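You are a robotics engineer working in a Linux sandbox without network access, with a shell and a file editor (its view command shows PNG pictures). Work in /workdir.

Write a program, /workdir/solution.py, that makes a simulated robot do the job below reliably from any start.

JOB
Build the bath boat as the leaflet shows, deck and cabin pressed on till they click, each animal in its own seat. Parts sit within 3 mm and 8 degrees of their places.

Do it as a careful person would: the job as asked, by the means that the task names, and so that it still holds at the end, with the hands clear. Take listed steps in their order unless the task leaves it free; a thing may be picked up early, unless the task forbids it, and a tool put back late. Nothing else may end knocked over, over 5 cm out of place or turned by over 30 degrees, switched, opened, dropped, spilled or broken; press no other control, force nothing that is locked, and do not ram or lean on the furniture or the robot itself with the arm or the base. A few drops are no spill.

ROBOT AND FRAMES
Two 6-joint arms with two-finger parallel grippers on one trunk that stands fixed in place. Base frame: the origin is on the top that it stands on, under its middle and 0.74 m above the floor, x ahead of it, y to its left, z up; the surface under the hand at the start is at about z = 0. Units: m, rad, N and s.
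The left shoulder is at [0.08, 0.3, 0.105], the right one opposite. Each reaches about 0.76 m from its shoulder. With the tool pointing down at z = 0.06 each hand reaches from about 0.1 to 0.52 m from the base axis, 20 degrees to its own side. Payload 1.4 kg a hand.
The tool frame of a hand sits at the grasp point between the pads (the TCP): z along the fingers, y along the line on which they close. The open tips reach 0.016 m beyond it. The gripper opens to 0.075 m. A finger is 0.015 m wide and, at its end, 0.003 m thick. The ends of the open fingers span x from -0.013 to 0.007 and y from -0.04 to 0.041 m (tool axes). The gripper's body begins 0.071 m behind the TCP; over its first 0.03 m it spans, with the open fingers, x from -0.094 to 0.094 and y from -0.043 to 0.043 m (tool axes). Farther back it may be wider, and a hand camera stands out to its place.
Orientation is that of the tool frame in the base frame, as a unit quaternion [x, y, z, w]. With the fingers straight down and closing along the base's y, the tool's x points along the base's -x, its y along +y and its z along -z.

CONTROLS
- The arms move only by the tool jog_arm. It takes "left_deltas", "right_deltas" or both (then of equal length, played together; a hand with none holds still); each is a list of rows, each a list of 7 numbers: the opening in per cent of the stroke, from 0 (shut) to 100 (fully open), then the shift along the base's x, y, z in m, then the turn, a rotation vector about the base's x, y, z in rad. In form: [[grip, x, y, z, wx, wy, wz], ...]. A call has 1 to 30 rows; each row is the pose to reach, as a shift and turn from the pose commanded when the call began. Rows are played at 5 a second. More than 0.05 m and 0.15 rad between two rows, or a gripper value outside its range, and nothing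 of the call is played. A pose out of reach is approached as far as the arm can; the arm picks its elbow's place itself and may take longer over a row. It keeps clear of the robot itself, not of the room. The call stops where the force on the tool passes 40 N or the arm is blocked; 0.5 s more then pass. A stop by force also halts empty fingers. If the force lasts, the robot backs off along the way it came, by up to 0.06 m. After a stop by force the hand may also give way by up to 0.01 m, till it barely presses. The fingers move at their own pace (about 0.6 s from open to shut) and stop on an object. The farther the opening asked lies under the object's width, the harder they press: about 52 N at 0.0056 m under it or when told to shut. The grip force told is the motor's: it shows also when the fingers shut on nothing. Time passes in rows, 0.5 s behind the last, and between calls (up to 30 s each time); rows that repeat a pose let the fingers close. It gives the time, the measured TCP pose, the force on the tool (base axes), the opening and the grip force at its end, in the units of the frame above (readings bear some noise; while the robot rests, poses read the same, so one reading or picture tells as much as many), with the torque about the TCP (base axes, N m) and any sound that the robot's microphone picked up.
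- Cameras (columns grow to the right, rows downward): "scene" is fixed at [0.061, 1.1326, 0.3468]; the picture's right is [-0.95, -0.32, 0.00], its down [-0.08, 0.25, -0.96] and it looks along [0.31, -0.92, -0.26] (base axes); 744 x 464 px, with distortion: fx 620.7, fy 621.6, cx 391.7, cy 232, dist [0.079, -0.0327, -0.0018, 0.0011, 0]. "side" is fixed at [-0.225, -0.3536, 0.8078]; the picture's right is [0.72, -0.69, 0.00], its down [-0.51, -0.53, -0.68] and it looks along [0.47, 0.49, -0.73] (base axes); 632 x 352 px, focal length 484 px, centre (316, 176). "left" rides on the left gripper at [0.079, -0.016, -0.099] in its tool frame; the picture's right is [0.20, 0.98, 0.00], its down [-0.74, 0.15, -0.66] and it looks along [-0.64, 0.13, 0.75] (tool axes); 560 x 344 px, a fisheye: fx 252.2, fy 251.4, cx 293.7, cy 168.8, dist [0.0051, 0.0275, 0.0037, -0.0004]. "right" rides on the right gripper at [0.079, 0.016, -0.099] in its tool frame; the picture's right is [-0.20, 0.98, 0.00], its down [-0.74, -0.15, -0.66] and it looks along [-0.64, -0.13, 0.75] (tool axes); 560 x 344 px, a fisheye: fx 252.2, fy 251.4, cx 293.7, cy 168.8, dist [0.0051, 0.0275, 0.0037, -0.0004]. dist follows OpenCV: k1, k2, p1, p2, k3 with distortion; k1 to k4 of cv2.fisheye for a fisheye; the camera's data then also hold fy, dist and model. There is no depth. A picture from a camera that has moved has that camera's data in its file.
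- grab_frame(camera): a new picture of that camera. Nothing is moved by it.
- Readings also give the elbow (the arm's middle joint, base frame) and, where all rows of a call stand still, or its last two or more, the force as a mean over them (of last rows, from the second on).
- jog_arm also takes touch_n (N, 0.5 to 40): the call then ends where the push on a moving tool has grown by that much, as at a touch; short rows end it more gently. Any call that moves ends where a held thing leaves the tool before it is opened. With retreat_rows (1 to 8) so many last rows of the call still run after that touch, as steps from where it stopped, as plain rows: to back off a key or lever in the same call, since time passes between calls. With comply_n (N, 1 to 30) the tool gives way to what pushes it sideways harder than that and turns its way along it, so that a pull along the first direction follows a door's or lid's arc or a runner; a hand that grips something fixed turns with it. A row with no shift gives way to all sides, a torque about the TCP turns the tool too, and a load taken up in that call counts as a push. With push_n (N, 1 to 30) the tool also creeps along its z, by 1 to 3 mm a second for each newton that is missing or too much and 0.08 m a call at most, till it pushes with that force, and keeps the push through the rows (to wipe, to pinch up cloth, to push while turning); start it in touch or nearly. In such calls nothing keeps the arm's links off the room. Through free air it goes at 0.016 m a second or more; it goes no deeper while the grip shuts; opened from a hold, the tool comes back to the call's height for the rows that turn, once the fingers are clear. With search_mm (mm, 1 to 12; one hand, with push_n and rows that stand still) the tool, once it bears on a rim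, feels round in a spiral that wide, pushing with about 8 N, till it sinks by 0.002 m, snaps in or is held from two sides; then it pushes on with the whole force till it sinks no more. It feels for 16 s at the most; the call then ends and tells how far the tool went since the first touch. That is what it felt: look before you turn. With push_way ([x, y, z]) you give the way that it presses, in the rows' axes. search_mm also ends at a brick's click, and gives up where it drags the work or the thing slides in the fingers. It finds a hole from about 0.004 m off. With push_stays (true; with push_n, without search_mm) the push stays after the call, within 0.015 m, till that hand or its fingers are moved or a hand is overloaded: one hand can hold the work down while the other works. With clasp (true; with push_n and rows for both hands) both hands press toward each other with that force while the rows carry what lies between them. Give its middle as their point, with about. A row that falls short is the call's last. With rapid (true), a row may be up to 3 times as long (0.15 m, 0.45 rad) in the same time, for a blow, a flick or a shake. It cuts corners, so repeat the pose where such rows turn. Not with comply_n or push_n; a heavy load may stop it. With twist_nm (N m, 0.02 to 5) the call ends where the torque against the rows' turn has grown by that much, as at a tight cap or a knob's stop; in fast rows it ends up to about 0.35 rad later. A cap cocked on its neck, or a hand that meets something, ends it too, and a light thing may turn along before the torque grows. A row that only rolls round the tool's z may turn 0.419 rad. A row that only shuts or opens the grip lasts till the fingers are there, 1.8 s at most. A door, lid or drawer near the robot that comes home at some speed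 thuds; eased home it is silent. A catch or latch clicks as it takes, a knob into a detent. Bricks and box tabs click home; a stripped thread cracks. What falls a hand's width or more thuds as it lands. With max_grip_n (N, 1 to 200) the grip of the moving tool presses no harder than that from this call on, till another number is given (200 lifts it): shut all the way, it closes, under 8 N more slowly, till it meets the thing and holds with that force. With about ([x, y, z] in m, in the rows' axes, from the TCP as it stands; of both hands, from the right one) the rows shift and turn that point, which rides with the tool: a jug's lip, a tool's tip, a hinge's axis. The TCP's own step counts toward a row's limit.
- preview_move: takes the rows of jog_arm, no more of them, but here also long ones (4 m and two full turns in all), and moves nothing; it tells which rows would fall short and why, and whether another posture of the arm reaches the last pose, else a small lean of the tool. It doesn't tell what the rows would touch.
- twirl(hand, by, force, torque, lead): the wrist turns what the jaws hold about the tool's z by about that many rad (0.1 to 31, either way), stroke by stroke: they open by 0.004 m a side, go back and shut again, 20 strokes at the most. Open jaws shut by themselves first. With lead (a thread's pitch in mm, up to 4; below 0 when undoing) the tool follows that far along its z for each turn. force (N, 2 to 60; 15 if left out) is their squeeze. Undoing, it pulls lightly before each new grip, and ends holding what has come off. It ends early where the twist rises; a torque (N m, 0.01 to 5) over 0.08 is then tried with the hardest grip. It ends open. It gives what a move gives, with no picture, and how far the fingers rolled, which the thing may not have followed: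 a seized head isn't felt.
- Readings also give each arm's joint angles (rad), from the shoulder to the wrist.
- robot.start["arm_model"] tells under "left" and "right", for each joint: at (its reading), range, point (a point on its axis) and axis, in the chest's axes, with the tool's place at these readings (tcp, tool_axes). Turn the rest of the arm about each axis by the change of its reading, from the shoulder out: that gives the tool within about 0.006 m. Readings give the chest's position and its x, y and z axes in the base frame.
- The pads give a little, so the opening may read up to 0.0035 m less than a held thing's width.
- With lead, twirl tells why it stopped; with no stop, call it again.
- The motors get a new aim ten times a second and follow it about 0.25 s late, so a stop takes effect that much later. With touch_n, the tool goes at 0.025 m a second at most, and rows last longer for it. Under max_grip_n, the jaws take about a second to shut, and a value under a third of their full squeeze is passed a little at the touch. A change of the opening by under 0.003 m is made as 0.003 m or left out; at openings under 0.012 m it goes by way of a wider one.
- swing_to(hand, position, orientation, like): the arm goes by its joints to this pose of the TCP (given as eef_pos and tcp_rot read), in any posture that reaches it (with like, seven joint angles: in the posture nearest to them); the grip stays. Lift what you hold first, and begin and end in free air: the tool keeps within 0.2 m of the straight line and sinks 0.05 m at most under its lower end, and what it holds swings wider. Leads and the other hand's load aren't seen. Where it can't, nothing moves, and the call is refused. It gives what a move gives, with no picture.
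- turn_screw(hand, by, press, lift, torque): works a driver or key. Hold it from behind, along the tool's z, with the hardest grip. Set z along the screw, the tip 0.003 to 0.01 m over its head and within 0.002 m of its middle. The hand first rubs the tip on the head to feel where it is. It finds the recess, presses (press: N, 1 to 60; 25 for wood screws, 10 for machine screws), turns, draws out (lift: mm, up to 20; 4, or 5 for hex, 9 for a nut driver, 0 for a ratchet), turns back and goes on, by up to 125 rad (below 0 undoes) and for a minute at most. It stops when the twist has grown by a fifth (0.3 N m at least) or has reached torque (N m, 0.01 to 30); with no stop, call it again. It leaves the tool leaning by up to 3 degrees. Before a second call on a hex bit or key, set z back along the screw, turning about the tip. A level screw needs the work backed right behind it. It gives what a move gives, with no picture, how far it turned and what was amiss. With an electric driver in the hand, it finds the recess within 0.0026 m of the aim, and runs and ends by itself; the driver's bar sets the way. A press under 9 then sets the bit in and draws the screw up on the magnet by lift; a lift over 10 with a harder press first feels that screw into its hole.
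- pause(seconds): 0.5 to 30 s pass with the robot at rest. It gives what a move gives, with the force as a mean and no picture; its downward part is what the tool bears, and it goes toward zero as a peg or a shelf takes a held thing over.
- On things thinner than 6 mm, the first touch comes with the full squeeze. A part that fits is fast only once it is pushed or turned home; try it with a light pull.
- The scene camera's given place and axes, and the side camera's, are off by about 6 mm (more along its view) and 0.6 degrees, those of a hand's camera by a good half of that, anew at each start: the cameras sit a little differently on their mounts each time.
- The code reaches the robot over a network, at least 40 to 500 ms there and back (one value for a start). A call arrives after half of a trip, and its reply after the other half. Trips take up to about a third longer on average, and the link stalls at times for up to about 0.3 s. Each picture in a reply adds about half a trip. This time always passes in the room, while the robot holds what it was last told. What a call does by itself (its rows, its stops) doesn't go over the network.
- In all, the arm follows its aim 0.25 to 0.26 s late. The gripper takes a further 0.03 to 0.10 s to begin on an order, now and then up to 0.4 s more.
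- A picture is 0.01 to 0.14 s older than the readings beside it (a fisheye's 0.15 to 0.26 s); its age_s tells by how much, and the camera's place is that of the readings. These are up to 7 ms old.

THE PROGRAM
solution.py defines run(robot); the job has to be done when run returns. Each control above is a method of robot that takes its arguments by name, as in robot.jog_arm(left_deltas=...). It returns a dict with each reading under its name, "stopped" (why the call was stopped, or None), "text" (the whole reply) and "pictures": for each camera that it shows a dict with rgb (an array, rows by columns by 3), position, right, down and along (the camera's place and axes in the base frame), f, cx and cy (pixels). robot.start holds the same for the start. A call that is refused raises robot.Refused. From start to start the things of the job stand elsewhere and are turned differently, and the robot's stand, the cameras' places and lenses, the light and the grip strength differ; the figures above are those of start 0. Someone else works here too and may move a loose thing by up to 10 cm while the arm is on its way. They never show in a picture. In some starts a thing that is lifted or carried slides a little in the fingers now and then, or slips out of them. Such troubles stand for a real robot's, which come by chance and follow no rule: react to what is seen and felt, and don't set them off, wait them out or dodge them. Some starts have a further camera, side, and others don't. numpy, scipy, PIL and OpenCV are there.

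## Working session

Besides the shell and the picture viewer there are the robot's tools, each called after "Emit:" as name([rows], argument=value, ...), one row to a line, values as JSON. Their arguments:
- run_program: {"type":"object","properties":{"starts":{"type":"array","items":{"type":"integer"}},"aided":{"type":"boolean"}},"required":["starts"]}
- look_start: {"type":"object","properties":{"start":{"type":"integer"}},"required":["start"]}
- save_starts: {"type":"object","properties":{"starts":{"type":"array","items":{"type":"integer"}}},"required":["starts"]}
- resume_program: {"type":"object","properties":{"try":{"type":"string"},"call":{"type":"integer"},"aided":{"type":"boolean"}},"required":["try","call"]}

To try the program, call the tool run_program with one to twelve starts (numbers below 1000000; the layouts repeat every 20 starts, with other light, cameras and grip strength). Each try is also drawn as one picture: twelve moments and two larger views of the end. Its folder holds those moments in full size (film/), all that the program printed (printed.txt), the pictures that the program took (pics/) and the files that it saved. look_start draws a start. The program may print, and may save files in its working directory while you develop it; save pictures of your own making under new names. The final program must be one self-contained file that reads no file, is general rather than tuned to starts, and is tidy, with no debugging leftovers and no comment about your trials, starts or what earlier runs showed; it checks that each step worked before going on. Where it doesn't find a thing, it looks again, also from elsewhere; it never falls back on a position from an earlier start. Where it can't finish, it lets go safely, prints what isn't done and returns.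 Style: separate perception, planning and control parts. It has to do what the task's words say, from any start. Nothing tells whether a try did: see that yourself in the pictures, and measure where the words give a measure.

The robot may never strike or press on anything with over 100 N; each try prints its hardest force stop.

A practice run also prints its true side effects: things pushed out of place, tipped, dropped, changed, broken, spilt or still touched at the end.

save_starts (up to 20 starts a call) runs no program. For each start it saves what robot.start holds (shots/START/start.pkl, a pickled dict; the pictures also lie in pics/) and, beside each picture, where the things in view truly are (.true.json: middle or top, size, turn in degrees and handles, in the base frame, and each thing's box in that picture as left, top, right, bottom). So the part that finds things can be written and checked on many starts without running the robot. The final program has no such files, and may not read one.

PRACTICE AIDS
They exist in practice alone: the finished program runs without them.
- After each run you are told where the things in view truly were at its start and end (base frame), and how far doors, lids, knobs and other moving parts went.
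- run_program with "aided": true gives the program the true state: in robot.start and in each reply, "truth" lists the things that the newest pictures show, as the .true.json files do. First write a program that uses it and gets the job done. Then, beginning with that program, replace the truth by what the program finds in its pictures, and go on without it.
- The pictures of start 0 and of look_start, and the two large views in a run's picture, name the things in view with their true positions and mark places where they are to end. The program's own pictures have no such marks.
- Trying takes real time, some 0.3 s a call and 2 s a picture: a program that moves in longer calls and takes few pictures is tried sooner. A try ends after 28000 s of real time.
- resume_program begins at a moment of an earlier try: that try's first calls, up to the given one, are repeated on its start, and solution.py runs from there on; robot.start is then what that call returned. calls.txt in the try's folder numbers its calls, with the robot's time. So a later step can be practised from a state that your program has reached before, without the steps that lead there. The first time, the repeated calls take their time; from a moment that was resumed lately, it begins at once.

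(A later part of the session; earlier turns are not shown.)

```bash
cd /workdir; cat src/50_driver.py src/52_skills.py
```

```text
# ======================================================================================
# Control: the motors
# ======================================================================================


class Setback(Exception):
    """Something didn't go as planned; the step is taken up again from what is then seen."""

    def __init__(self, reason, gravity=1):
        super().__init__(reason)
        self.gravity = gravity


MISHAPS = (Setback, ValueError, IndexError, RuntimeError)  # with what a poor picture can lead to


class Driver:
    """Moves the arms through joint readings, commanding each joint ahead by its friction."""

    FRICTION = np.array([5.4, 7.6, 11.5, 1, 3.5, 9.3]) / 1000  # how far a joint trails its command
    LOAD_FRICTION = np.array([0, 1.36, 0, 6.5, 6.2, 0]) / 1000  # and how much more for each N m on it
    SAG = np.array([0, -2, -1.7, -8.5, 7.5, 0]) / 1000  # how far it trails whichever way it runs
    STIFFNESS = np.array([80, 80, 80, 10, 10, 10])  # N m / rad
    RUN_UP = np.array([9, 20, 18, 18, 12, 9]) / 1000  # how far a joint must run to stop as expected

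    def __init__(self, robot, world):
        self.robot, self.world = robot, world
        self.commands = {side: arm.joints for side, arm in world.arms.items()}
        self.grips = dict.fromkeys(SIDES, 100.0)
        self.ways = {side: np.zeros(6) for side in SIDES}  # the way in which each joint is driven
        self.runs = {side: np.ones(6) for side in SIDES}  # the same in the last approach
        self.sags = dict.fromkeys(SIDES, self.SAG)  # as learnt in this posture
        self.practice = dict.fromkeys(SIDES, 0)  # from how many approaches
        self.reply, self.heard = robot.start, ""

    def friction(self, arm):
        return self.FRICTION + self.LOAD_FRICTION * np.abs(arm.torques)

    def lead(self, arm, ways):
        """How far ahead of its goal each joint is commanded when it runs a given way."""
        return self.sags[arm.side] + ways * self.friction(arm)

    def look(self, camera):
        return self.world.observe(camera, self.robot.grab_frame(camera=camera)["pictures"][camera])

    def push_on(self, arm):
        """The force with which a resting tool presses down."""
        return self.reply.get(arm.side + "_mean force", self.reply[arm.side + "_wrist_force"])[2]

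    def send(self, arm, commands):
        """Play joint commands; a stop before their end is a setback."""
        if np.isnan(commands).any():
            raise Setback("a pose is out of reach")
        rows = [self.commands[arm.side]]
        for command in commands:
            rows += list(self._steps(arm.sign, rows[-1], command))
        for begin in range(1, len(rows), 20):
            tools = ideal_tool(arm.sign, np.array(rows[begin - 1:begin + 20]))
            deltas = np.c_[np.full(len(tools) - 1, self.grips[arm.side]), difference(tools[1:], tools[0])]
            try:
                self.reply = self.robot.jog_arm(**{arm.side + "_deltas": deltas.tolist()})
            except self.robot.Refused as refusal:
                raise Setback(f"a move of the {arm.side} arm was refused") from refusal
            self.heard += str(self.reply.get("heard", ""))
            self.commands[arm.side] = rows[begin + len(deltas) - 1]
            self._take_reply(arm)

    def _take_reply(self, arm):
        """Keep track of what the arms are commanded to, also where a move didn't run to its end."""
        joints, asked = World.joints_in(self.reply, arm.side), self.commands[arm.side]
        if self.reply["stopped"]:
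            self.commands = {side: World.joints_in(self.reply, side) for side in SIDES}
        elif "out of reach" in self.reply["text"]:
            self.commands[arm.side] = np.clip(asked, joints + self.lead(arm, -1), joints + self.lead(arm, 1))
        self.world.read(self.reply, self.commands)
        if arm.held and arm.width < arm.grip - 3 * MM:
            raise Setback(f"the {arm.held.name} has slipped out")
        if self.reply["stopped"]:
            raise Setback(f"the {arm.side} arm was stopped")
        if np.abs(asked - self.commands[arm.side]).max() > 0.02:
            arm.balks.append(joints)
            raise Setback(f"the {arm.side} arm fell short", 0.5)

    @staticmethod
    def _steps(sign, start, end):
        for count in itertools.count(2):
            rows = np.linspace(start, end, count)
            tools = ideal_tool(sign, rows)
            steps = difference(tools[1:], tools[:-1])
            if norm(steps[:, :3]).max() < 0.042 and norm(steps[:, 3:]).max() < 0.125:
                return rows[1:]

    def follow(self, arm, rows):
        """Move through rows of readings."""
        ways, commands = self.ways[arm.side], []
        for step, row in zip(np.diff(rows, axis=0, prepend=arm.joints[None]), rows):
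            ways[:] = np.where(np.abs(step) > 1e-4, np.sign(step), ways)
            commands.append(row + self.lead(arm, ways))
        self.send(arm, commands + commands[-1:])

    def travel(self, arm, goal, floor):
        """Go to a posture round all that is in the way. Tells whether there was a way."""
        room = Room.as_it_is(self.world, arm)
        for margin in (0.02, 0.012, 0.006, 0.003) if np.isfinite(goal).all() else ():
            route = room.route(arm.joints, goal, floor * margin / 0.02, margin)
            if route is not None:
                self.sags[arm.side], self.practice[arm.side] = self.SAG, 0
                self.follow(arm, np.concatenate([np.linspace(a, b, int(norm((b - a) * JOINT_PACE) / 0.04) + 2)[1:]
                                                 for a, b in zip(route, route[1:])]))
                return True
        return False

    @staticmethod
    def line(arm, start, end, shares, ways):
        """The readings that take the tool along a straight line."""
        step = difference(end, start)
        return np.array([arm.fine_joints_for(nudge(start, share * step), ways) for share in shares])

    def glide(self, arm, end):
        """Move the tool in a straight line from where it is."""
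        count = int(norm(end[:3, 3] - arm.frame[:3, 3]) / 0.007) + 2
        shares = np.r_[0, 0.02, np.linspace(0, 1, count)[1:]]
        rows = self.line(arm, arm.frame, end, shares, arm.drive)
        self.follow(arm, (rows - np.outer(1 - shares, rows[0] - arm.joints))[1:])

    def approach(self, arm, start, end, straight=0.0, learn=True):
        """Ease from `start` to `end`, each joint running one way, and learn from where it stops.

        Joints that have little to do take a run-up, which is over `straight` before the end.
        """
        side, length = arm.side, norm(end[:3, 3] - start[:3, 3])
        rates = (arm.joints_for(end) - arm.joints_for(start)) / length
        self.runs[side] = ways = np.where(np.abs(rates) > 0.15, np.sign(rates), self.runs[side])
        times = np.linspace(0, 1, int(length / 0.007) + 7)
        shares = times ** 2 * (3 - 2 * times)
        rows = self.line(arm, start, end, shares, ways)
        run_up = np.maximum(self.RUN_UP - ways * (rows[-1] - rows[0]), 0)
        rows -= np.outer(np.maximum(1 - shares / (1 - straight / length), 0), ways * run_up)
        rows = ways * np.minimum.accumulate((ways * rows)[::-1])[::-1]
        count = int(norm(start[:3, 3] - arm.frame[:3, 3]) / 0.008) + 1
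        back = self.line(arm, arm.frame, start, np.arange(1, count) / count, -ways).reshape(-1, 6)
        self.ways[side] = ways.copy()
        self.send(arm, [*(back + self.lead(arm, -ways * (np.abs(rates) > 0.15))),
                        *(rows[0] + self.lead(arm, share * ways) for share in (-1, -1, 0.5)),
                        *(np.r_[rows[1:], rows[-1:]] + self.lead(arm, ways))])
        if learn:
            self.practice[side] += 1
            overrun = np.clip(arm.joints - rows[-1], -0.02, 0.02)
            note("overrun", (overrun * 1000).round(), ways, show6(joint_twists(arm.sign, arm.links) @ overrun))
            chance = np.clip(overrun, -0.006, 0.006) * min(1 - 1 / (1 + self.practice[side]), 0.65)
            self.sags[side] = self.sags[side] - overrun + chance

    def carry_on(self, arm, start, end):
        """Go on along the line of the last approach, into touch or not."""
        ways = self.runs[arm.side]
        count = int(norm(end[:3, 3] - start[:3, 3]) / 0.002) + 2
        rows = self.line(arm, start, end, np.r_[np.linspace(0, 1, count)[1:], 1, 1], ways)
        self.send(arm, rows + self.lead(arm, ways))

    def press(self, arm, point, force):
        """Bear straight down through a point, commanding each joint ahead by its share of the load."""
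        load = -force * UP
        torques = np.r_[load, np.cross(point - arm.links[6, :3, 3], load)] @ joint_twists(arm.sign, arm.links)
        bend = torques / self.STIFFNESS
        goal = arm.joints + bend + self.lead(arm, np.clip(bend / self.friction(arm), -1, 1))
        self.send(arm, [*np.linspace(self.commands[arm.side], goal, 4)[1:], goal, goal])

    def relax(self, arm):
        """Stop pressing, and stay."""
        self.ways[arm.side] = np.zeros(6)
        self.send(arm, np.linspace(self.commands[arm.side], arm.joints + self.lead(arm, 0), 3)[1:])

    def set_fingers(self, arm, width):
        self.grips[arm.side] = float(np.clip(100 * width / STROKE, 0, 100))
        self.send(arm, [self.commands[arm.side]])
# ======================================================================================
# Control: looking, picking and placing
# ======================================================================================


class Worker:
    """The skills of the two hands, each checked by their cameras."""

    def __init__(self, robot):
        self.world = World(robot.start)
        self.driver, self.scout = Driver(robot, self.world), Scout(self.world)
        for name, picture in sorted(robot.start["pictures"].items(), key=lambda item: item[0] in SIDES):
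            self.scout.take_in(self.world.observe(name, picture))

    def look(self, arm):
        look = self.driver.look(arm.side)
        self.scout.take_in(look)
        return look

    def sight(self, arm, thing, surely=False):
        """Look, and tell whether some of a thing is seen. That it is gone is a setback."""
        seen = any(other.root is thing.root for other in self.look(arm).fits)
        if not thing.root.found or surely and not seen:
            self.scout.renew(thing.frame[:3, 3])
            raise Setback(f"the {thing.name} isn't seen where it was")
        return seen

    def visit(self, views):
        """Take a picture from the best of the views that can be got to."""
        for _, arm, joints in views[:6]:
            if self.driver.travel(arm, joints, SAFE_HEIGHT):
                if arm.width < STROKE / 2:
                    self.driver.set_fingers(arm, STROKE)
                return self.look(arm)
        return None

    def survey(self, wanted, most=30):
        """Look over the table until the wanted parts are found or nothing is left to see."""
        for _ in range(most):
            if all(part.found for part in wanted):
                return
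            views = self.scout.next_views()
            if not views or views[0][0] < 4 or self.visit(views) is None:
                return

    def examine(self, parts):
        """Take a picture of some parts from a new side."""
        points = np.array([carry(part.frame, part.mesh.middle) for part in parts])
        return self.visit(self.scout.views_of(points, np.ones(len(points))))

    def park(self, arm, other_links):
        """Fold an arm where it leaves room for the other one."""
        for joints in waiting_postures(self.world, arm, other_links)[:40:5]:
            if self.driver.travel(arm, joints, SAFE_HEIGHT):
                return

    def make_way(self, arm, other_links):
        room = Room(self.world, arm, arm.width, without=self.world.things)
        room.avoid(other_links)
        if np.min(arm.sign * arm.links[3:, 1, 3]) < 0.2 or room.clearance(arm.joints[None])[0] < 0.02:
            self.park(arm, other_links)

    def reach(self, arm, tool, floor):
        goal = arm.joints_for(tool)
        if np.isnan(goal).any():
            raise Setback("a pose is out of reach")
        self.make_way(self.world.other(arm), arm.links_at(goal))
        if not self.driver.travel(arm, goal, floor):
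            raise Setback(f"the {arm.side} arm finds no way")

    def withdraw(self, arm):
        """Get some room: lift a load straight up, or draw empty fingers back."""
        way = UP if arm.held else -arm.frame[:3, 2]
        distance = Room.as_it_is(self.world, arm).way_out(arm.frame, way, LIFT)
        if distance > 0:
            self.driver.glide(arm, shift(*way * distance) @ arm.frame)

    def pick(self, hop):
        part, arm, driver, grasps = hop.part, hop.arm, self.driver, grasps_of(hop.part.design)
        depth, width, planned = grasps.depths[hop.pick], grasps.widths[hop.pick], part.frame

        def tool(back=0.0):
            return backed(part.frame @ grasps.tools[hop.pick], back)

        driver.set_fingers(arm, width + PICK_SLACK)
        self.reach(arm, tool(depth + 2 * STANDOFF), TALLEST_PART + 0.01)
        self.sight(arm, part)
        for back in (depth + STANDOFF, 0, 0, 0):
            moved = difference(part.frame, planned)
            if norm(moved[:3]) > 0.02 or norm(moved[3:]) > 0.35:
                raise Setback(f"the {part.name} lies otherwise than planned for")
            driver.approach(arm, tool(max(back, depth) + STANDOFF), tool(back), max(depth + 3 * MM - back, 0))
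            self.sight(arm, part, surely=back > 0)
            error = np.abs(difference(tool(), arm.frame).reshape(2, 3) @ arm.frame[:3, :3])
            note("pick error", show6(error.ravel()))
            if np.all(error < [(2 * MM, 2.5 * MM, 1.7 * MM), (3 * DEG,) * 3]):
                break
        if norm(error[0]) > 4 * MM:
            raise Setback(f"the fingers don't get to the {part.name}")
        driver.set_fingers(arm, 0)
        note("width", arm.width, width)
        if not -4.5 * MM < arm.width - width < 2 * MM:
            part.loosen(part.play(5, 10))
            driver.set_fingers(arm, width + PICK_SLACK)
            raise Setback(f"the fingers missed the {part.name}")
        self.world.table.known = np.r_[self.world.table.known, part.footprint]
        self._take_hold(arm, part, grasps.pinch_of(hop.pick), grasps.tools[hop.pick])
        self.withdraw(arm)
        self.look(arm)
        note("in hand", show6(difference(invert(part.local), grasps.tools[hop.pick])))

    @staticmethod
    def _take_hold(arm, part, pinch, grasp):
        """Let a part ride on a hand whose pads have centred it and squared its faces."""
        point, closing = carry(part.frame, np.array(pinch.at) * MM), arm.frame[:3, 1]
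        about_point = lever(arm.frame[:3, :3], part.frame[:3, 3] - point)
        part.loosen(about_point @ spread((0.4, 3, 0.3), (1.5, 0.7, 3)) @ about_point.T)
        part.taken_from = part.frame
        part.hand_to(arm, 0)
        part.touched, arm.held, arm.grip = False, part, arm.width
        skew = np.cross(part.frame[:3, :3] @ grasp[:3, 1], closing)
        axes = [unit(np.cross(part.frame[:3, 2], closing))] + [part.frame[:3, 2]] * (pinch.ways != ANY_WAY)
        part.constrain(arm, np.array([np.r_[closing, np.cross(point - part.frame[:3, 3], closing)]]
                                     + [np.r_[0, 0, 0, axis] for axis in axes]),
                       np.r_[closing @ (arm.frame[:3, 3] - point), np.array(axes) @ skew],
                       [0.3 * MM] + [1.2 * DEG] * len(axes))

    def let_go(self, arm, parent):
        """Open as widely as there is room, and draw back."""
        part, arm.held = arm.held, None
        part.hand_to(parent, spread((0.6, 0.6, 1.2), 1.5))
        for slack in (PICK_SLACK, 0.008, RELEASE_SLACK):
            width = np.clip(arm.grip + slack + 1 * MM, 0.013, STROKE)
            if Room(self.world, arm, width, without=[part]).clearance(arm.joints[None])[0] > 2.5 * MM:
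                break
        self.driver.set_fingers(arm, width)
        self.withdraw(arm)

    def put_down(self, hop):
        part, arm, driver, grasps = hop.part, hop.arm, self.driver, grasps_of(hop.part.design)
        site = hop.site @ grasps.tools[hop.place] @ invert(grasps.tools[hop.pick])

        def tool(height):
            return raised(site, height) @ invert(part.local)

        self.reach(arm, tool(2 * LIFT), 0)
        self.look(arm)
        driver.approach(arm, tool(2 * LIFT), tool(LIFT))
        driver.approach(arm, tool(LIFT), tool(0), learn=False)
        for height in np.array([-2.5, -5, -7.5, -10]) * MM:
            driver.carry_on(arm, tool(height + 2.5 * MM), tool(height))
            note("put", show6(difference(part.frame, site)), driver.push_on(arm))
            if part.frame[2, 3] - site[2, 3] > height + 1.5 * MM:
                break
        else:
            raise Setback(f"nothing bears the {part.name}")
        driver.relax(arm)
        self.let_go(arm, None)
        if part.upright:
            part.lay(1, 2)
        else:
            part.loosen(spread(2, 4))
        self.sight(arm, part)


class Seating:
    """Gets a held part into its seat: lines it up by sight, and tries again where it meets a rim."""

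    TRIES = 10

    def __init__(self, worker, hop):
        part = hop.part
        self.worker, self.world, self.driver = worker, worker.world, worker.driver
        self.part, self.arm, self.entry = part, hop.arm, part.design.entry * MM
        self.base = self.world.parts[part.design.base]
        self.boat, tools = self.base.root, grasps_of(part.design).tools
        self.turn = tools[hop.place] @ invert(tools[hop.pick])
        self.aside = np.zeros(2)  # a deliberate offset, to feel for the way in
        self.clear = self.entry + max(Room.as_it_is(self.world, self.arm).way_out(self.tool(self.entry), UP, 6 * MM), 6 * MM)

    def tool(self, height):
        """The tool pose at which the part is that high over its seat."""
        return seat_of(self.world, self.part) @ shift(*self.aside, height) @ self.turn @ invert(self.part.local)

    def offset(self):
        return difference(invert(seat_of(self.world, self.part)) @ self.part.frame, shift(*self.aside) @ self.turn)

    def carry_out(self):
        worker, arm, planned = self.worker, self.arm, self.boat.frame
        self._find_boat()
        if norm(difference(self.boat.frame, planned) * [1, 1, 1, 0.1, 0.1, 0.1]) > 0.02:
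            raise Setback("the boat has moved")
        self.driver.approach(arm, self.tool(self.clear + LIFT), self.tool(self.clear))
        for attempt in range(self.TRIES):
            self.aside = max(attempt - 2, 0) ** 0.5 * 0.6 * MM * rot_z(2.4 * attempt)[:2, 0]
            self._line_up()
            if self._enter() and self._go_home():
                return self._leave()
            worker.withdraw(arm)
            self.boat.lay(0.5, 0.5)
            if attempt % 4 == 1:
                worker.examine([self.part])
        raise Setback(f"the {self.part.name} doesn't go in")

    def _find_boat(self):
        """Come over the seat with the boat seen anew, from the side if the load hides it."""
        over = self.tool(self.clear + LIFT)
        self.worker.reach(self.arm, over, 0)
        if self.worker.sight(self.arm, self.boat):
            return
        for side in BOTH:
            joints = self.arm.joints_for(shift(*self.boat.frame[:3, :3] @ (0, 0.05 * side, 0.02)) @ over)
            if self.driver.travel(self.arm, joints, 0) and self.worker.sight(self.arm, self.boat):
                return self.worker.reach(self.arm, self.tool(self.clear + LIFT), 0)
        self.worker.sight(self.arm, self.boat, surely=True)

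    def _approach(self, height, learn):
        self.driver.approach(self.arm, self.tool(self.clear + LIFT), self.tool(height), self.clear - height, learn)

    def _line_up(self):
        self.worker.sight(self.arm, self.boat)
        for _ in range(4):
            self._approach(self.entry + 3 * MM, learn=True)
            self.worker.sight(self.arm, self.boat)
            note("hover", show6(self.offset() - np.eye(6)[2] * self.entry), show6(np.sqrt(np.diag(self.world.belief.doubt(self.part.jacobian_against(self.base))))))
            if norm(self.offset()[:2]) < 0.9 * MM and norm(self.offset()[3:]) < 1.2 * DEG:
                return

    def _enter(self):
        """Lower the part a little way in, and tell whether it went."""
        self.boat.touched, self.driver.heard = True, ""
        self._approach(self.entry - 1 * MM, learn=False)
        self.driver.carry_on(self.arm, self.tool(self.entry - 1 * MM), self.tool(self.entry - 5 * MM))
        self.worker.sight(self.arm, self.boat)
        note("enter", show6(self.offset() - np.eye(6)[2] * self.entry), self.driver.push_on(self.arm))
        sunk = self.entry - self.offset()[2]
        return sunk > (1.3 if self.entry < 6 * MM else 2.2) * MM and norm(self.offset()[:2]) < 4 * MM

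    def _go_home(self):
        """Lower the part to its seat; press one that has a catch until it is heard to click."""
        self.driver.carry_on(self.arm, self.tool(self.entry - 5 * MM), self.tool(-2 * MM))
        note("home", show6(self.offset()), self.driver.push_on(self.arm), self.driver.heard)
        if not self.part.design.clicks:
            return True
        for force in (8, 13, 18, 23, 28, 32):
            self.driver.press(self.arm, carry(self.arm.frame, (0, 0, FINGER_TIP - 2 * MM)), force)
            note("press", force, show6(self.offset()), self.driver.reply[self.arm.side + "_mean force"], self.driver.reply[self.arm.side + "_wrist_torque"], self.driver.heard)
            if any(sound in self.driver.heard for sound in ("snap", "click")):
                return True
        self.driver.relax(self.arm)
        return False

    def _leave(self):
        self.driver.relax(self.arm)
        dragged = norm(self.offset()[:2]) / MM
        self.boat.lay(dragged / 2, dragged / 2)
        if self.part.design.turns != ROUND:
            self.part.rename_turn(invert(self.turn))
        self.worker.let_go(self.arm, self.base)
        self.boat.lay(0.7, 0.5)
```

```bash
cd /workdir; cat src/44_hops.py src/46_scout.py
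```

```text
# ======================================================================================
# Planning: how a part gets to its seat
# ======================================================================================

LIFT = 0.012  # how far a part is raised from the table, or stays above its entry, in transit
STANDOFF = 0.012  # how far from a part the fingertips wait
HOP_COST = 2.0


def seat_error(world, part):
    """The step from a part's seat to the part, in the seat's axes, its symmetry allowed for."""
    local, turns = invert(seat_of(world, part)) @ part.frame, part.design.turns
    yaw = wrap(heading(local) * turns) / turns if turns else 0
    return difference(local, pose(rot_z(heading(local) - yaw)))


def sits_well(world, part):
    """Whether a part is at its seat, as far as it can be told."""
    error = seat_error(world, part)
    doubt = np.diag(world.belief.doubt(part.jacobian_against(part.parent)))
    return (norm(error[:3]) < 2.2 * MM + math.sqrt(doubt[:3].max()) / 2
            and norm(error[3:] * [1, 1, 1.25]) < 5 * DEG + math.sqrt(doubt[3:].max()))


def raised(frames, height):
    return shift(z=height) @ frames


def backed(tools, distance):
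    return pose(tools[..., :3, :3], tools[..., :3, 3] - tools[..., :3, 2] * np.asarray(distance)[..., None])


def strain(joints, balks=()):
    """How awkward postures are, the more so near one that an arm balked at; infinite out of bounds."""
    room = np.minimum(joints - SAFE_LOW, SAFE_HIGH - joints)
    cost = np.sum(np.maximum(1 - room / [0.3, 0.3, 0.35, 0.1, 0.4, 0.3], 0) ** 2, -1)
    cost += 0.05 * joints[..., 5] ** 2 + 0.3 * (joints[..., 4] - np.pi / 2) ** 2
    cost += sum(4 * np.exp(-(norm((joints - balk) * JOINT_PACE) / 0.08) ** 2) for balk in balks)
    return np.where(np.all(room > 0, -1), cost, np.inf)


class Station:
    """A place where a part is picked up or put down, and what each grasp would cost there.

    It may also be a stack of places at which the part lies in the same way.
    """

    def __init__(self, world, part, frame, lift=LIFT, slack=PICK_SLACK, care=1.0):
        self.world, self.part, self.frame = world, part, frame
        self.lift, self.slack, self.care = lift, slack, care
        self.grasps = grasps_of(part.design)
        self.usable = self.grasps.clear_table(frame.reshape(-1, 4, 4)[0])
        self.gone, self.added = [part], []  # things to think away, and bodies to think there

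    def postures(self, arm, chosen):
        """The joints at the grasp, at the lift and at the standoff."""
        tools = self.frame[..., None, :, :] @ self.grasps.tools[chosen]
        standoffs = self.grasps.depths[chosen] + 2 * STANDOFF
        return arm.joints_for(np.array([tools, raised(tools, self.lift), backed(tools, standoffs)]))

    def reach_costs(self, arm, chosen):
        upward = (self.frame[..., None, 2:3, :3] @ self.grasps.tools[chosen, :3, 2:3])[..., 0, 0]
        costs = strain(self.postures(arm, chosen), arm.balks).max(0) + 2.5 * self.care * (1 + upward)
        return np.where(self.usable[chosen], costs, np.inf)

    def costs(self, arm, chosen=None):
        """The cost of every grasp, or of the chosen ones, with all that stands around."""
        costs = np.full(len(self.grasps.tools), np.inf)
        chosen = np.flatnonzero(self.usable) if chosen is None else chosen
        costs[chosen] = self.reach_costs(arm, chosen)
        for width in np.unique(self.grasps.widths[np.isfinite(costs)]):
            same = np.flatnonzero(np.isfinite(costs) & (self.grasps.widths == width))
            shut, wide = (self._room(arm, min(width + slack, STROKE)) for slack in (-1 * MM, self.slack))
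            grasp, lift, standoff = self.postures(arm, same)
            gaps = np.ones(len(same))
            for room, postures in ((wide, grasp), (shut, grasp), (wide, standoff), (shut, lift)):
                left = gaps > TIGHT
                gaps[left] = np.minimum(gaps[left], room.clearance(postures[left]))
            costs[same] += np.where(gaps > TIGHT, 0.75 * (AMPLE / np.clip(gaps, TIGHT, AMPLE) - 1) ** 1.5, np.inf)
        return costs

    def least_cost(self):
        return min(np.min(self.costs(arm) + self.grasps.costs) for arm in self.world.arms.values())

    def _room(self, arm, width):
        room = Room(self.world, arm, width, without=[*self.gone, *self.world.arms.values()])
        room.bodies += self.added
        return room


def seat_station(world, part):
    station = Station(world, part, seat_of(world, part), part.design.entry * MM + 2 * LIFT, RELEASE_SLACK,
                      care=6.0 if part.design.clicks else 2.0)
    station.usable &= [station.grasps.pinch_of(k).seats for k in range(len(station.usable))]
    return station


@dataclasses.dataclass
class Hop:
    """One pick and place. The two grasps differ by a turn of the part that changes nothing."""

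    part: Thing
    arm: ArmModel
    pick: int
    place: int
    site: np.ndarray  # where the part is put on the table, or None for its seat
    cost: float


def cheapest(hops):
    return min((hop for hop in hops if hop is not None and np.isfinite(hop.cost)), key=lambda hop: hop.cost, default=None)


def best_hop(part, arm, pick_costs, place_costs, site=None):
    grasps = grasps_of(part.design)
    totals = pick_costs + grasps.shared(place_costs) + grasps.costs
    pick = np.argmin(totals)
    place = np.argmin(np.where(grasps.families == grasps.families[pick], place_costs, np.inf))
    return Hop(part, arm, pick, place, site, totals[pick])


def free_sites(world, part, rest, spacing=0.025):
    """Poses on the table, lying as in `rest`, that leave room around a part, and how cramped each is."""
    x, y = np.meshgrid(np.arange(-0.1, 0.7, spacing), np.arange(-0.7, 0.7, spacing))
    spots = np.c_[x.ravel(), y.ravel(), np.zeros(x.size)]
    spots = spots[world.table.surely_inside(spots, world.things) > 0.01]
    turns = np.arange(0, 360 // (part.design.turns or 360) if rest[2, 2] > 0.97 else 360, 15) * DEG
    sites = pose(rot_z(turns), spots[:, None]).reshape(-1, 4, 4) @ rest
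    probes = load_probes(part.mesh)[:, :3]
    outline = probes[np.unique((carry(rest, probes)[:, :2] / 0.016).round() + 0.0, axis=0, return_index=True)[1]]
    points = carry(sites, outline)[..., :2]
    gaps = world.table.surely_inside(points, world.things).min(1) + 0.055
    room = np.full(len(sites), 0.07)
    bodies = [(thing.mesh, thing.frame, thing.root.name in ("hull", "leaflet"))
              for thing in world.things if thing.root is not part]
    bodies += [(LINKS[0], arm.links[0], False) for arm in world.arms.values()] + [(POST, np.eye(4), True)]
    for tall in (False, True):
        taken = np.concatenate([carry(frame, load_probes(mesh)[:, :3]) for mesh, frame, kind in bodies if kind == tall])
        left = gaps > 0.022
        apart = cKDTree(taken[taken[:, 2] < 0.15, :2]).query(points[left], distance_upper_bound=0.12)[0].min(1)
        gaps[left], room[left] = np.minimum(gaps[left], apart), np.minimum(room[left], apart / (1 + 0.6 * tall))
    return sites[gaps > 0.022], 3 * (1 - room[gaps > 0.022] / 0.07) ** 2


def kindred(grasps, costs, most=30):
    """The grasps of the families that cost least, and of a sample of the others."""
    order = np.argsort(costs + grasps.costs)[:np.isfinite(costs).sum()]
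    families = list(dict.fromkeys(grasps.families[order]))
    families = families[:most // 2] + families[most // 2::max(2 * len(families) // most, 1)]
    return np.flatnonzero(np.isin(grasps.families, families))


def pick_costs(world, part):
    """For each arm, what each grasp costs as the part stands; in a hand, only its grasp counts."""
    if not part.held:
        return {arm: Station(world, part, part.frame).costs(arm) + part.dislike for arm in world.arms.values()}
    gaps = grasps_of(part.design).gaps_from(invert(part.local))
    return {arm: np.where((gaps == gaps.min()) & (arm is part.parent), 0, np.inf) for arm in world.arms.values()}


def plan_hop(world, part):
    """The next hop on the cheapest way to a part's seat, straight or by way of the table."""
    grasps, arms = grasps_of(part.design), world.arms.values()
    picks = pick_costs(world, part)
    seats = {arm: seat_station(world, part).costs(arm) + part.dislike for arm in arms}
    straight = cheapest(best_hop(part, arm, picks[arm], seats[arm]) for arm in arms)
    picking, seating = (min(np.min(costs[arm] + grasps.costs) for arm in arms) for costs in (picks, seats))
    if straight and straight.cost <= picking + seating + HOP_COST or picking + seating == np.inf:
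        return straight
    roundabout = np.where(grasps.clear_table(np.eye(4)), seating + 3 * HOP_COST, np.inf)
    onward = {arm: np.minimum(seats[arm], roundabout) for arm in arms}
    rests = [np.eye(4)] + [part.rest] * bool(part.rest[2, 2] < 0.97)
    return cheapest([straight] + [hop_to_table(world, part, rest, picks, onward) for rest in rests])


def hop_to_table(world, part, rest, picks, onward):
    """The best hop to a site, given what each arm's grasps cost before it and after it."""
    sites, crowding = free_sites(world, part, rest)
    if len(sites) == 0:
        return None
    stations = Station(world, part, sites)
    grasps, barred = stations.grasps, stations.grasps.shared(np.where(stations.usable, 0, np.inf))
    ends = [{arm: (costs, kindred(grasps, costs + barred)) for arm, costs in end.items()} for end in (picks, onward)]
    hopes, best = HOP_COST + crowding + sum(hopes_at(stations, end) for end in ends), None
    for _ in range(30):
        k = np.argmin(hopes)
        if hopes[k] >= (best.cost - 0.3 if best else np.inf):
            break
        station = Station(world, part, sites[k])
        there, further = (cheapest(best_hop(part, arm, costs, station.costs(arm, chosen), sites[k])
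                                   for arm, (costs, chosen) in end.items()) for end in ends)
        if there and further:
            there.cost += further.cost + HOP_COST + crowding[k]
            best = cheapest([best, there])
        hopes += np.exp(-norm(difference(sites, sites[k]) * [30, 30, 30, 2, 2, 2]))
        hopes[k] = np.inf
    return best


def hopes_at(stations, end):
    """For a stack of sites, the least that a hop between each and one end can cost."""
    grasps, hopes = stations.grasps, np.full(len(stations.frame), np.inf)
    for arm, (costs, chosen) in end.items():
        for family in np.unique(grasps.families[chosen]):
            members = np.flatnonzero(grasps.families == family)
            usable = members[stations.usable[members]]
            here = stations.reach_costs(arm, usable).min(1, initial=np.inf)
            hopes = np.minimum(hopes, here + np.min(costs[members] + grasps.costs[members]))
    return hopes


def plan_clearing(world, part):
    """A hop that takes a part to where there is room for it."""
    anyhow = dict.fromkeys(world.arms.values(), np.zeros(len(grasps_of(part.design).tools)))
    return hop_to_table(world, part, part.rest, pick_costs(world, part), anyhow)


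def boxed_in(world, part):
    """Whether the growing boat will make a loose part much harder to pick up than it is now."""
    hull, earlier = world.parts["hull"], STEPS[1:STEPS.index(part.design)]
    if hull.mesh.distance(carry(invert(hull.frame), part.frame[:3, 3])) > 0.1:
        return False
    later = Station(world, part, part.frame)
    later.gone += [world.parts[design.name] for design in earlier]
    later.added += [(design.mesh, hull.frame @ nominal_frame(design), 0) for design in earlier]
    return later.least_cost() > Station(world, part, part.frame).least_cost() + HOP_COST


def hindrances(world, part):
    """The loose parts near a part or its seat, the nearest first."""
    places = np.array([part.frame[:3, 3], seat_of(world, part)[:3, 3]])
    gaps = {other: other.mesh.distance(carry(invert(other.frame), places)).min()
            for other in world.parts.values() if other.loose and other.design.base and other is not part}
    return sorted((other for other in gaps if gaps[other] < 0.1), key=gaps.get)


def nominal_frame(design):
    """Where a part belongs, in the hull's frame."""
    if design.base is None:
        return np.eye(4)
    base = next(other for other in STEPS if other.name == design.base)
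    return nominal_frame(base) @ shift(*np.array(design.seat) * MM)


def build_costs(world, berths):
    """Roughly what it would cost to build the boat, for each of a stack of hull poses."""
    total = np.zeros(len(berths))
    towers = [(POST, np.eye(4))] + [(SHOULDER_SPACE, arm.links[0]) for arm in world.arms.values()]
    towers += [(LEAFLET.mesh, world.leaflet.frame)] * world.leaflet.found
    for part in world.parts.values():
        if part.loose and part.design.base:
            grasps, seats = grasps_of(part.design), berths @ nominal_frame(part.design)
            pinch, lean, depth, way = grasps.kinds.T
            plain = np.flatnonzero((grasps.costs < 0.45) & np.isin(lean, (-30, 0, 30)) & (way % 45 == 0)
                                   & (depth == [grasps.pinches[int(k)].depths[0] for k in pinch]))
            picks = {arm: np.full(len(grasps.costs), np.inf) for arm in world.arms.values()}
            for arm, costs in picks.items():
                costs[plain] = Station(world, part, part.frame).reach_costs(arm, plain)
            station = Station(world, part, seats, care=6.0 if part.design.clicks else 2.0)
            straight = hopes_at(station, {arm: (costs, plain) for arm, costs in picks.items()})
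            seating = hopes_at(station, {arm: (np.zeros(len(costs)), plain) for arm, costs in picks.items()})
            picking = min(3, *(costs.min() for costs in picks.values()))
            total += np.minimum(np.minimum(straight, picking + HOP_COST + seating), 15)
            apart = world.parts["hull"].mesh.distance(carry(invert(berths), part.frame[None, :3, 3]))[:, 0]
            total += HOP_COST * np.clip(2 - (apart - part.mesh.radius / 2) / 0.03, 0, 1)
            for mesh, frame in towers:
                total += 40 * (0.14 - gaps_to(mesh, frame, seats[:, None, :3, 3] + 0.06 * UP, 0, 0.14))
    return total


def plan_berth(world, hull):
    """A hop that takes the hull to where the boat is clearly easier to build, or None."""
    grasps, picks = grasps_of(hull.design), pick_costs(world, hull)
    sites, crowding = free_sites(world, hull, np.eye(4))
    if len(sites) == 0:
        return None
    end = {arm: (costs, kindred(grasps, costs)) for arm, costs in picks.items()}
    moving = hopes_at(Station(world, hull, sites), end) + crowding
    fair = RANDOM.permutation(np.flatnonzero(np.isfinite(moving)))[:900]
    totals = build_costs(world, np.r_[hull.frame[None], sites[fair]])
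    staying, totals = np.inf if hull.held else totals[0], totals[1:] + moving[fair]
    note("berth", round(staying, 1), len(fair), np.sort(totals)[:3].round(1))
    for k in fair[np.argsort(totals)[:min(20, np.sum(totals < staying - 2 * HOP_COST))]]:
        station = Station(world, hull, sites[k])
        hop = cheapest(best_hop(hull, arm, costs, station.costs(arm, chosen), sites[k]) for arm, (costs, chosen) in end.items())
        if hop:
            return hop
    return None
# ======================================================================================
# Planning: where to look and where to wait
# ======================================================================================

SAFE_HEIGHT = 0.1  # a hand above this clears every loose part, known or not


def random_postures(count, low, high):
    """Joints with the bearing, shoulder, elbow, outward lean, side lean and roll within bounds."""
    joints = RANDOM.uniform(low, high, (count, 6))
    joints[:, 3] = np.pi - joints[:, 1] - joints[:, 2] - joints[:, 3]
    joints[:, 4] += np.pi / 2
    return joints[np.isfinite(strain(joints))]


def in_the_clear(world, room, joints):
    """Whether postures are fit to stay in: high enough, over the table and away from all things."""
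    over_table = world.table.inside(room.arm.links_at(joints)[:, 6, :3, 3]) > 0
    return (room.heights(joints) > SAFE_HEIGHT) & over_table & (room.clearance(joints) > 0.02)


def waiting_postures(world, arm, other_links):
    """Folded postures that suit the other arm's next posture, those that leave most room first."""
    room = Room.as_it_is(world, arm)
    joints = np.r_[random_postures(400, (-2.0, -0.6, 1.7, 0, -0.1, -0.3), (2.0, -0.2, 2.3, 0.5, 0.1, 0.3)),
                   random_postures(200, (-2.3, -0.2, 1.0, 0, -0.1, -0.3), (0.5, 0.5, 2.0, 0.5, 0.1, 0.3))]
    joints = joints[in_the_clear(world, room, joints)]
    room.avoid(other_links)
    places = arm.links_at(joints)[:, 3:, :3, 3]
    inward = np.max(-arm.sign * places[..., 1], 1) + 0.15 * np.max(places[..., 0], 1)
    return joints[np.argsort(inward + 0.1 * norm((joints - arm.joints) * JOINT_PACE) - 100 * room.clearance(joints).clip(max=0.02))]


class Scout:
    """Keeps track of the ground that is still to be looked over, and chooses viewpoints."""

    def __init__(self, world):
        self.world = world
        x, y = np.meshgrid(np.arange(-0.24, 0.85, 0.03), np.arange(-1.05, 1.06, 0.03))
        spots = np.c_[x.ravel(), y.ravel(), np.full(x.size, 0.015)]
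        self.spots = spots[in_work_zone(spots)]
        self.need = np.ones(len(self.spots))
        self.eyes = []  # whence the pictures were taken

    def renew(self, around=None):
        """Make all ground worth another look, most of all around a point."""
        self.need = np.ones(len(self.spots))
        if around is not None:
            self.need += 12 * np.exp(-norm((self.spots - around)[:, :2]) / 0.08)

    def take_in(self, look):
        self.eyes.append(look.view.pose[:3, 3])
        sharpness = self._sharpness(look.view, carry(invert(look.view.pose), self.spots))
        if self.world.missing:
            shown = Backdrop(look.view, self.world.bodies()).shows(self.spots)
            self.need *= 1 - 0.75 * sharpness * np.where(shown, 1, 0.3)

    @staticmethod
    def _sharpness(view, points):
        """How well points in a camera's frame would show, from 0 to 1."""
        scale = view.focal[0] / np.maximum(norm(points), 0.01) * MM
        return view.shows(view.project(points), 25) * (points[..., 2] > 0) * np.clip(2 * scale - 0.7, 0, 1)

    def next_views(self):
        """Views of the ground that most needs it, and of the unsure sightings of missing parts."""
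        world = self.world
        likely = (world.table.inside(self.spots) > -0.06) & (world.before_wall(self.spots) > 0)
        wanted = [world.whole_mesh(part) for part in world.missing]
        guesses = [guess.frame[:3, 3] for guess in world.guesses if guess.mesh in wanted]
        return self.views_of(np.concatenate([self.spots[likely], np.reshape(guesses, (-1, 3))]),
                             np.r_[self.need[likely], np.full(len(guesses), 25)])

    def views_of(self, points, weights, arms=None):
        """Arms with postures from which weighted points show well, each with its worth, best first."""
        views = []
        for arm in arms or [arm for arm in self.world.arms.values() if arm.held is None]:
            camera = self.world.cameras[arm.side]
            joints = random_postures(1500, (-2.4, -0.5, 0.7, -0.2, -0.5, -1.8), (2.4, 0.9, 2.2, 0.8, 0.5, 1.8))
            tools = arm.links_at(joints)[:, 6]
            level = np.abs(tools[:, 2, 3] - SAFE_HEIGHT - 0.08) < 0.06
            joints, eyes = joints[level], tools[level] @ camera.local
            seen, novelty = carry(invert(eyes), points), norm(eyes[:, None, :3, 3] - self.eyes[-4:]).min(1)
            fingers = Backdrop(camera.view, [(gripper_mesh(STROKE), camera.view.pose @ invert(camera.local))])
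            worth = (self._sharpness(camera.view, seen) * fingers.locate(seen)[2]) @ weights
            worth *= np.minimum(novelty / 0.1, 1) / (1 + 0.6 * norm((joints - arm.joints) * JOINT_PACE))
            best = np.argsort(-worth)[:60]
            best = best[in_the_clear(self.world, Room.as_it_is(self.world, arm), joints[best])]
            views += [(worth[k], arm, joints[k]) for k in best]
        return sorted(views, key=lambda view: -view[0])
```

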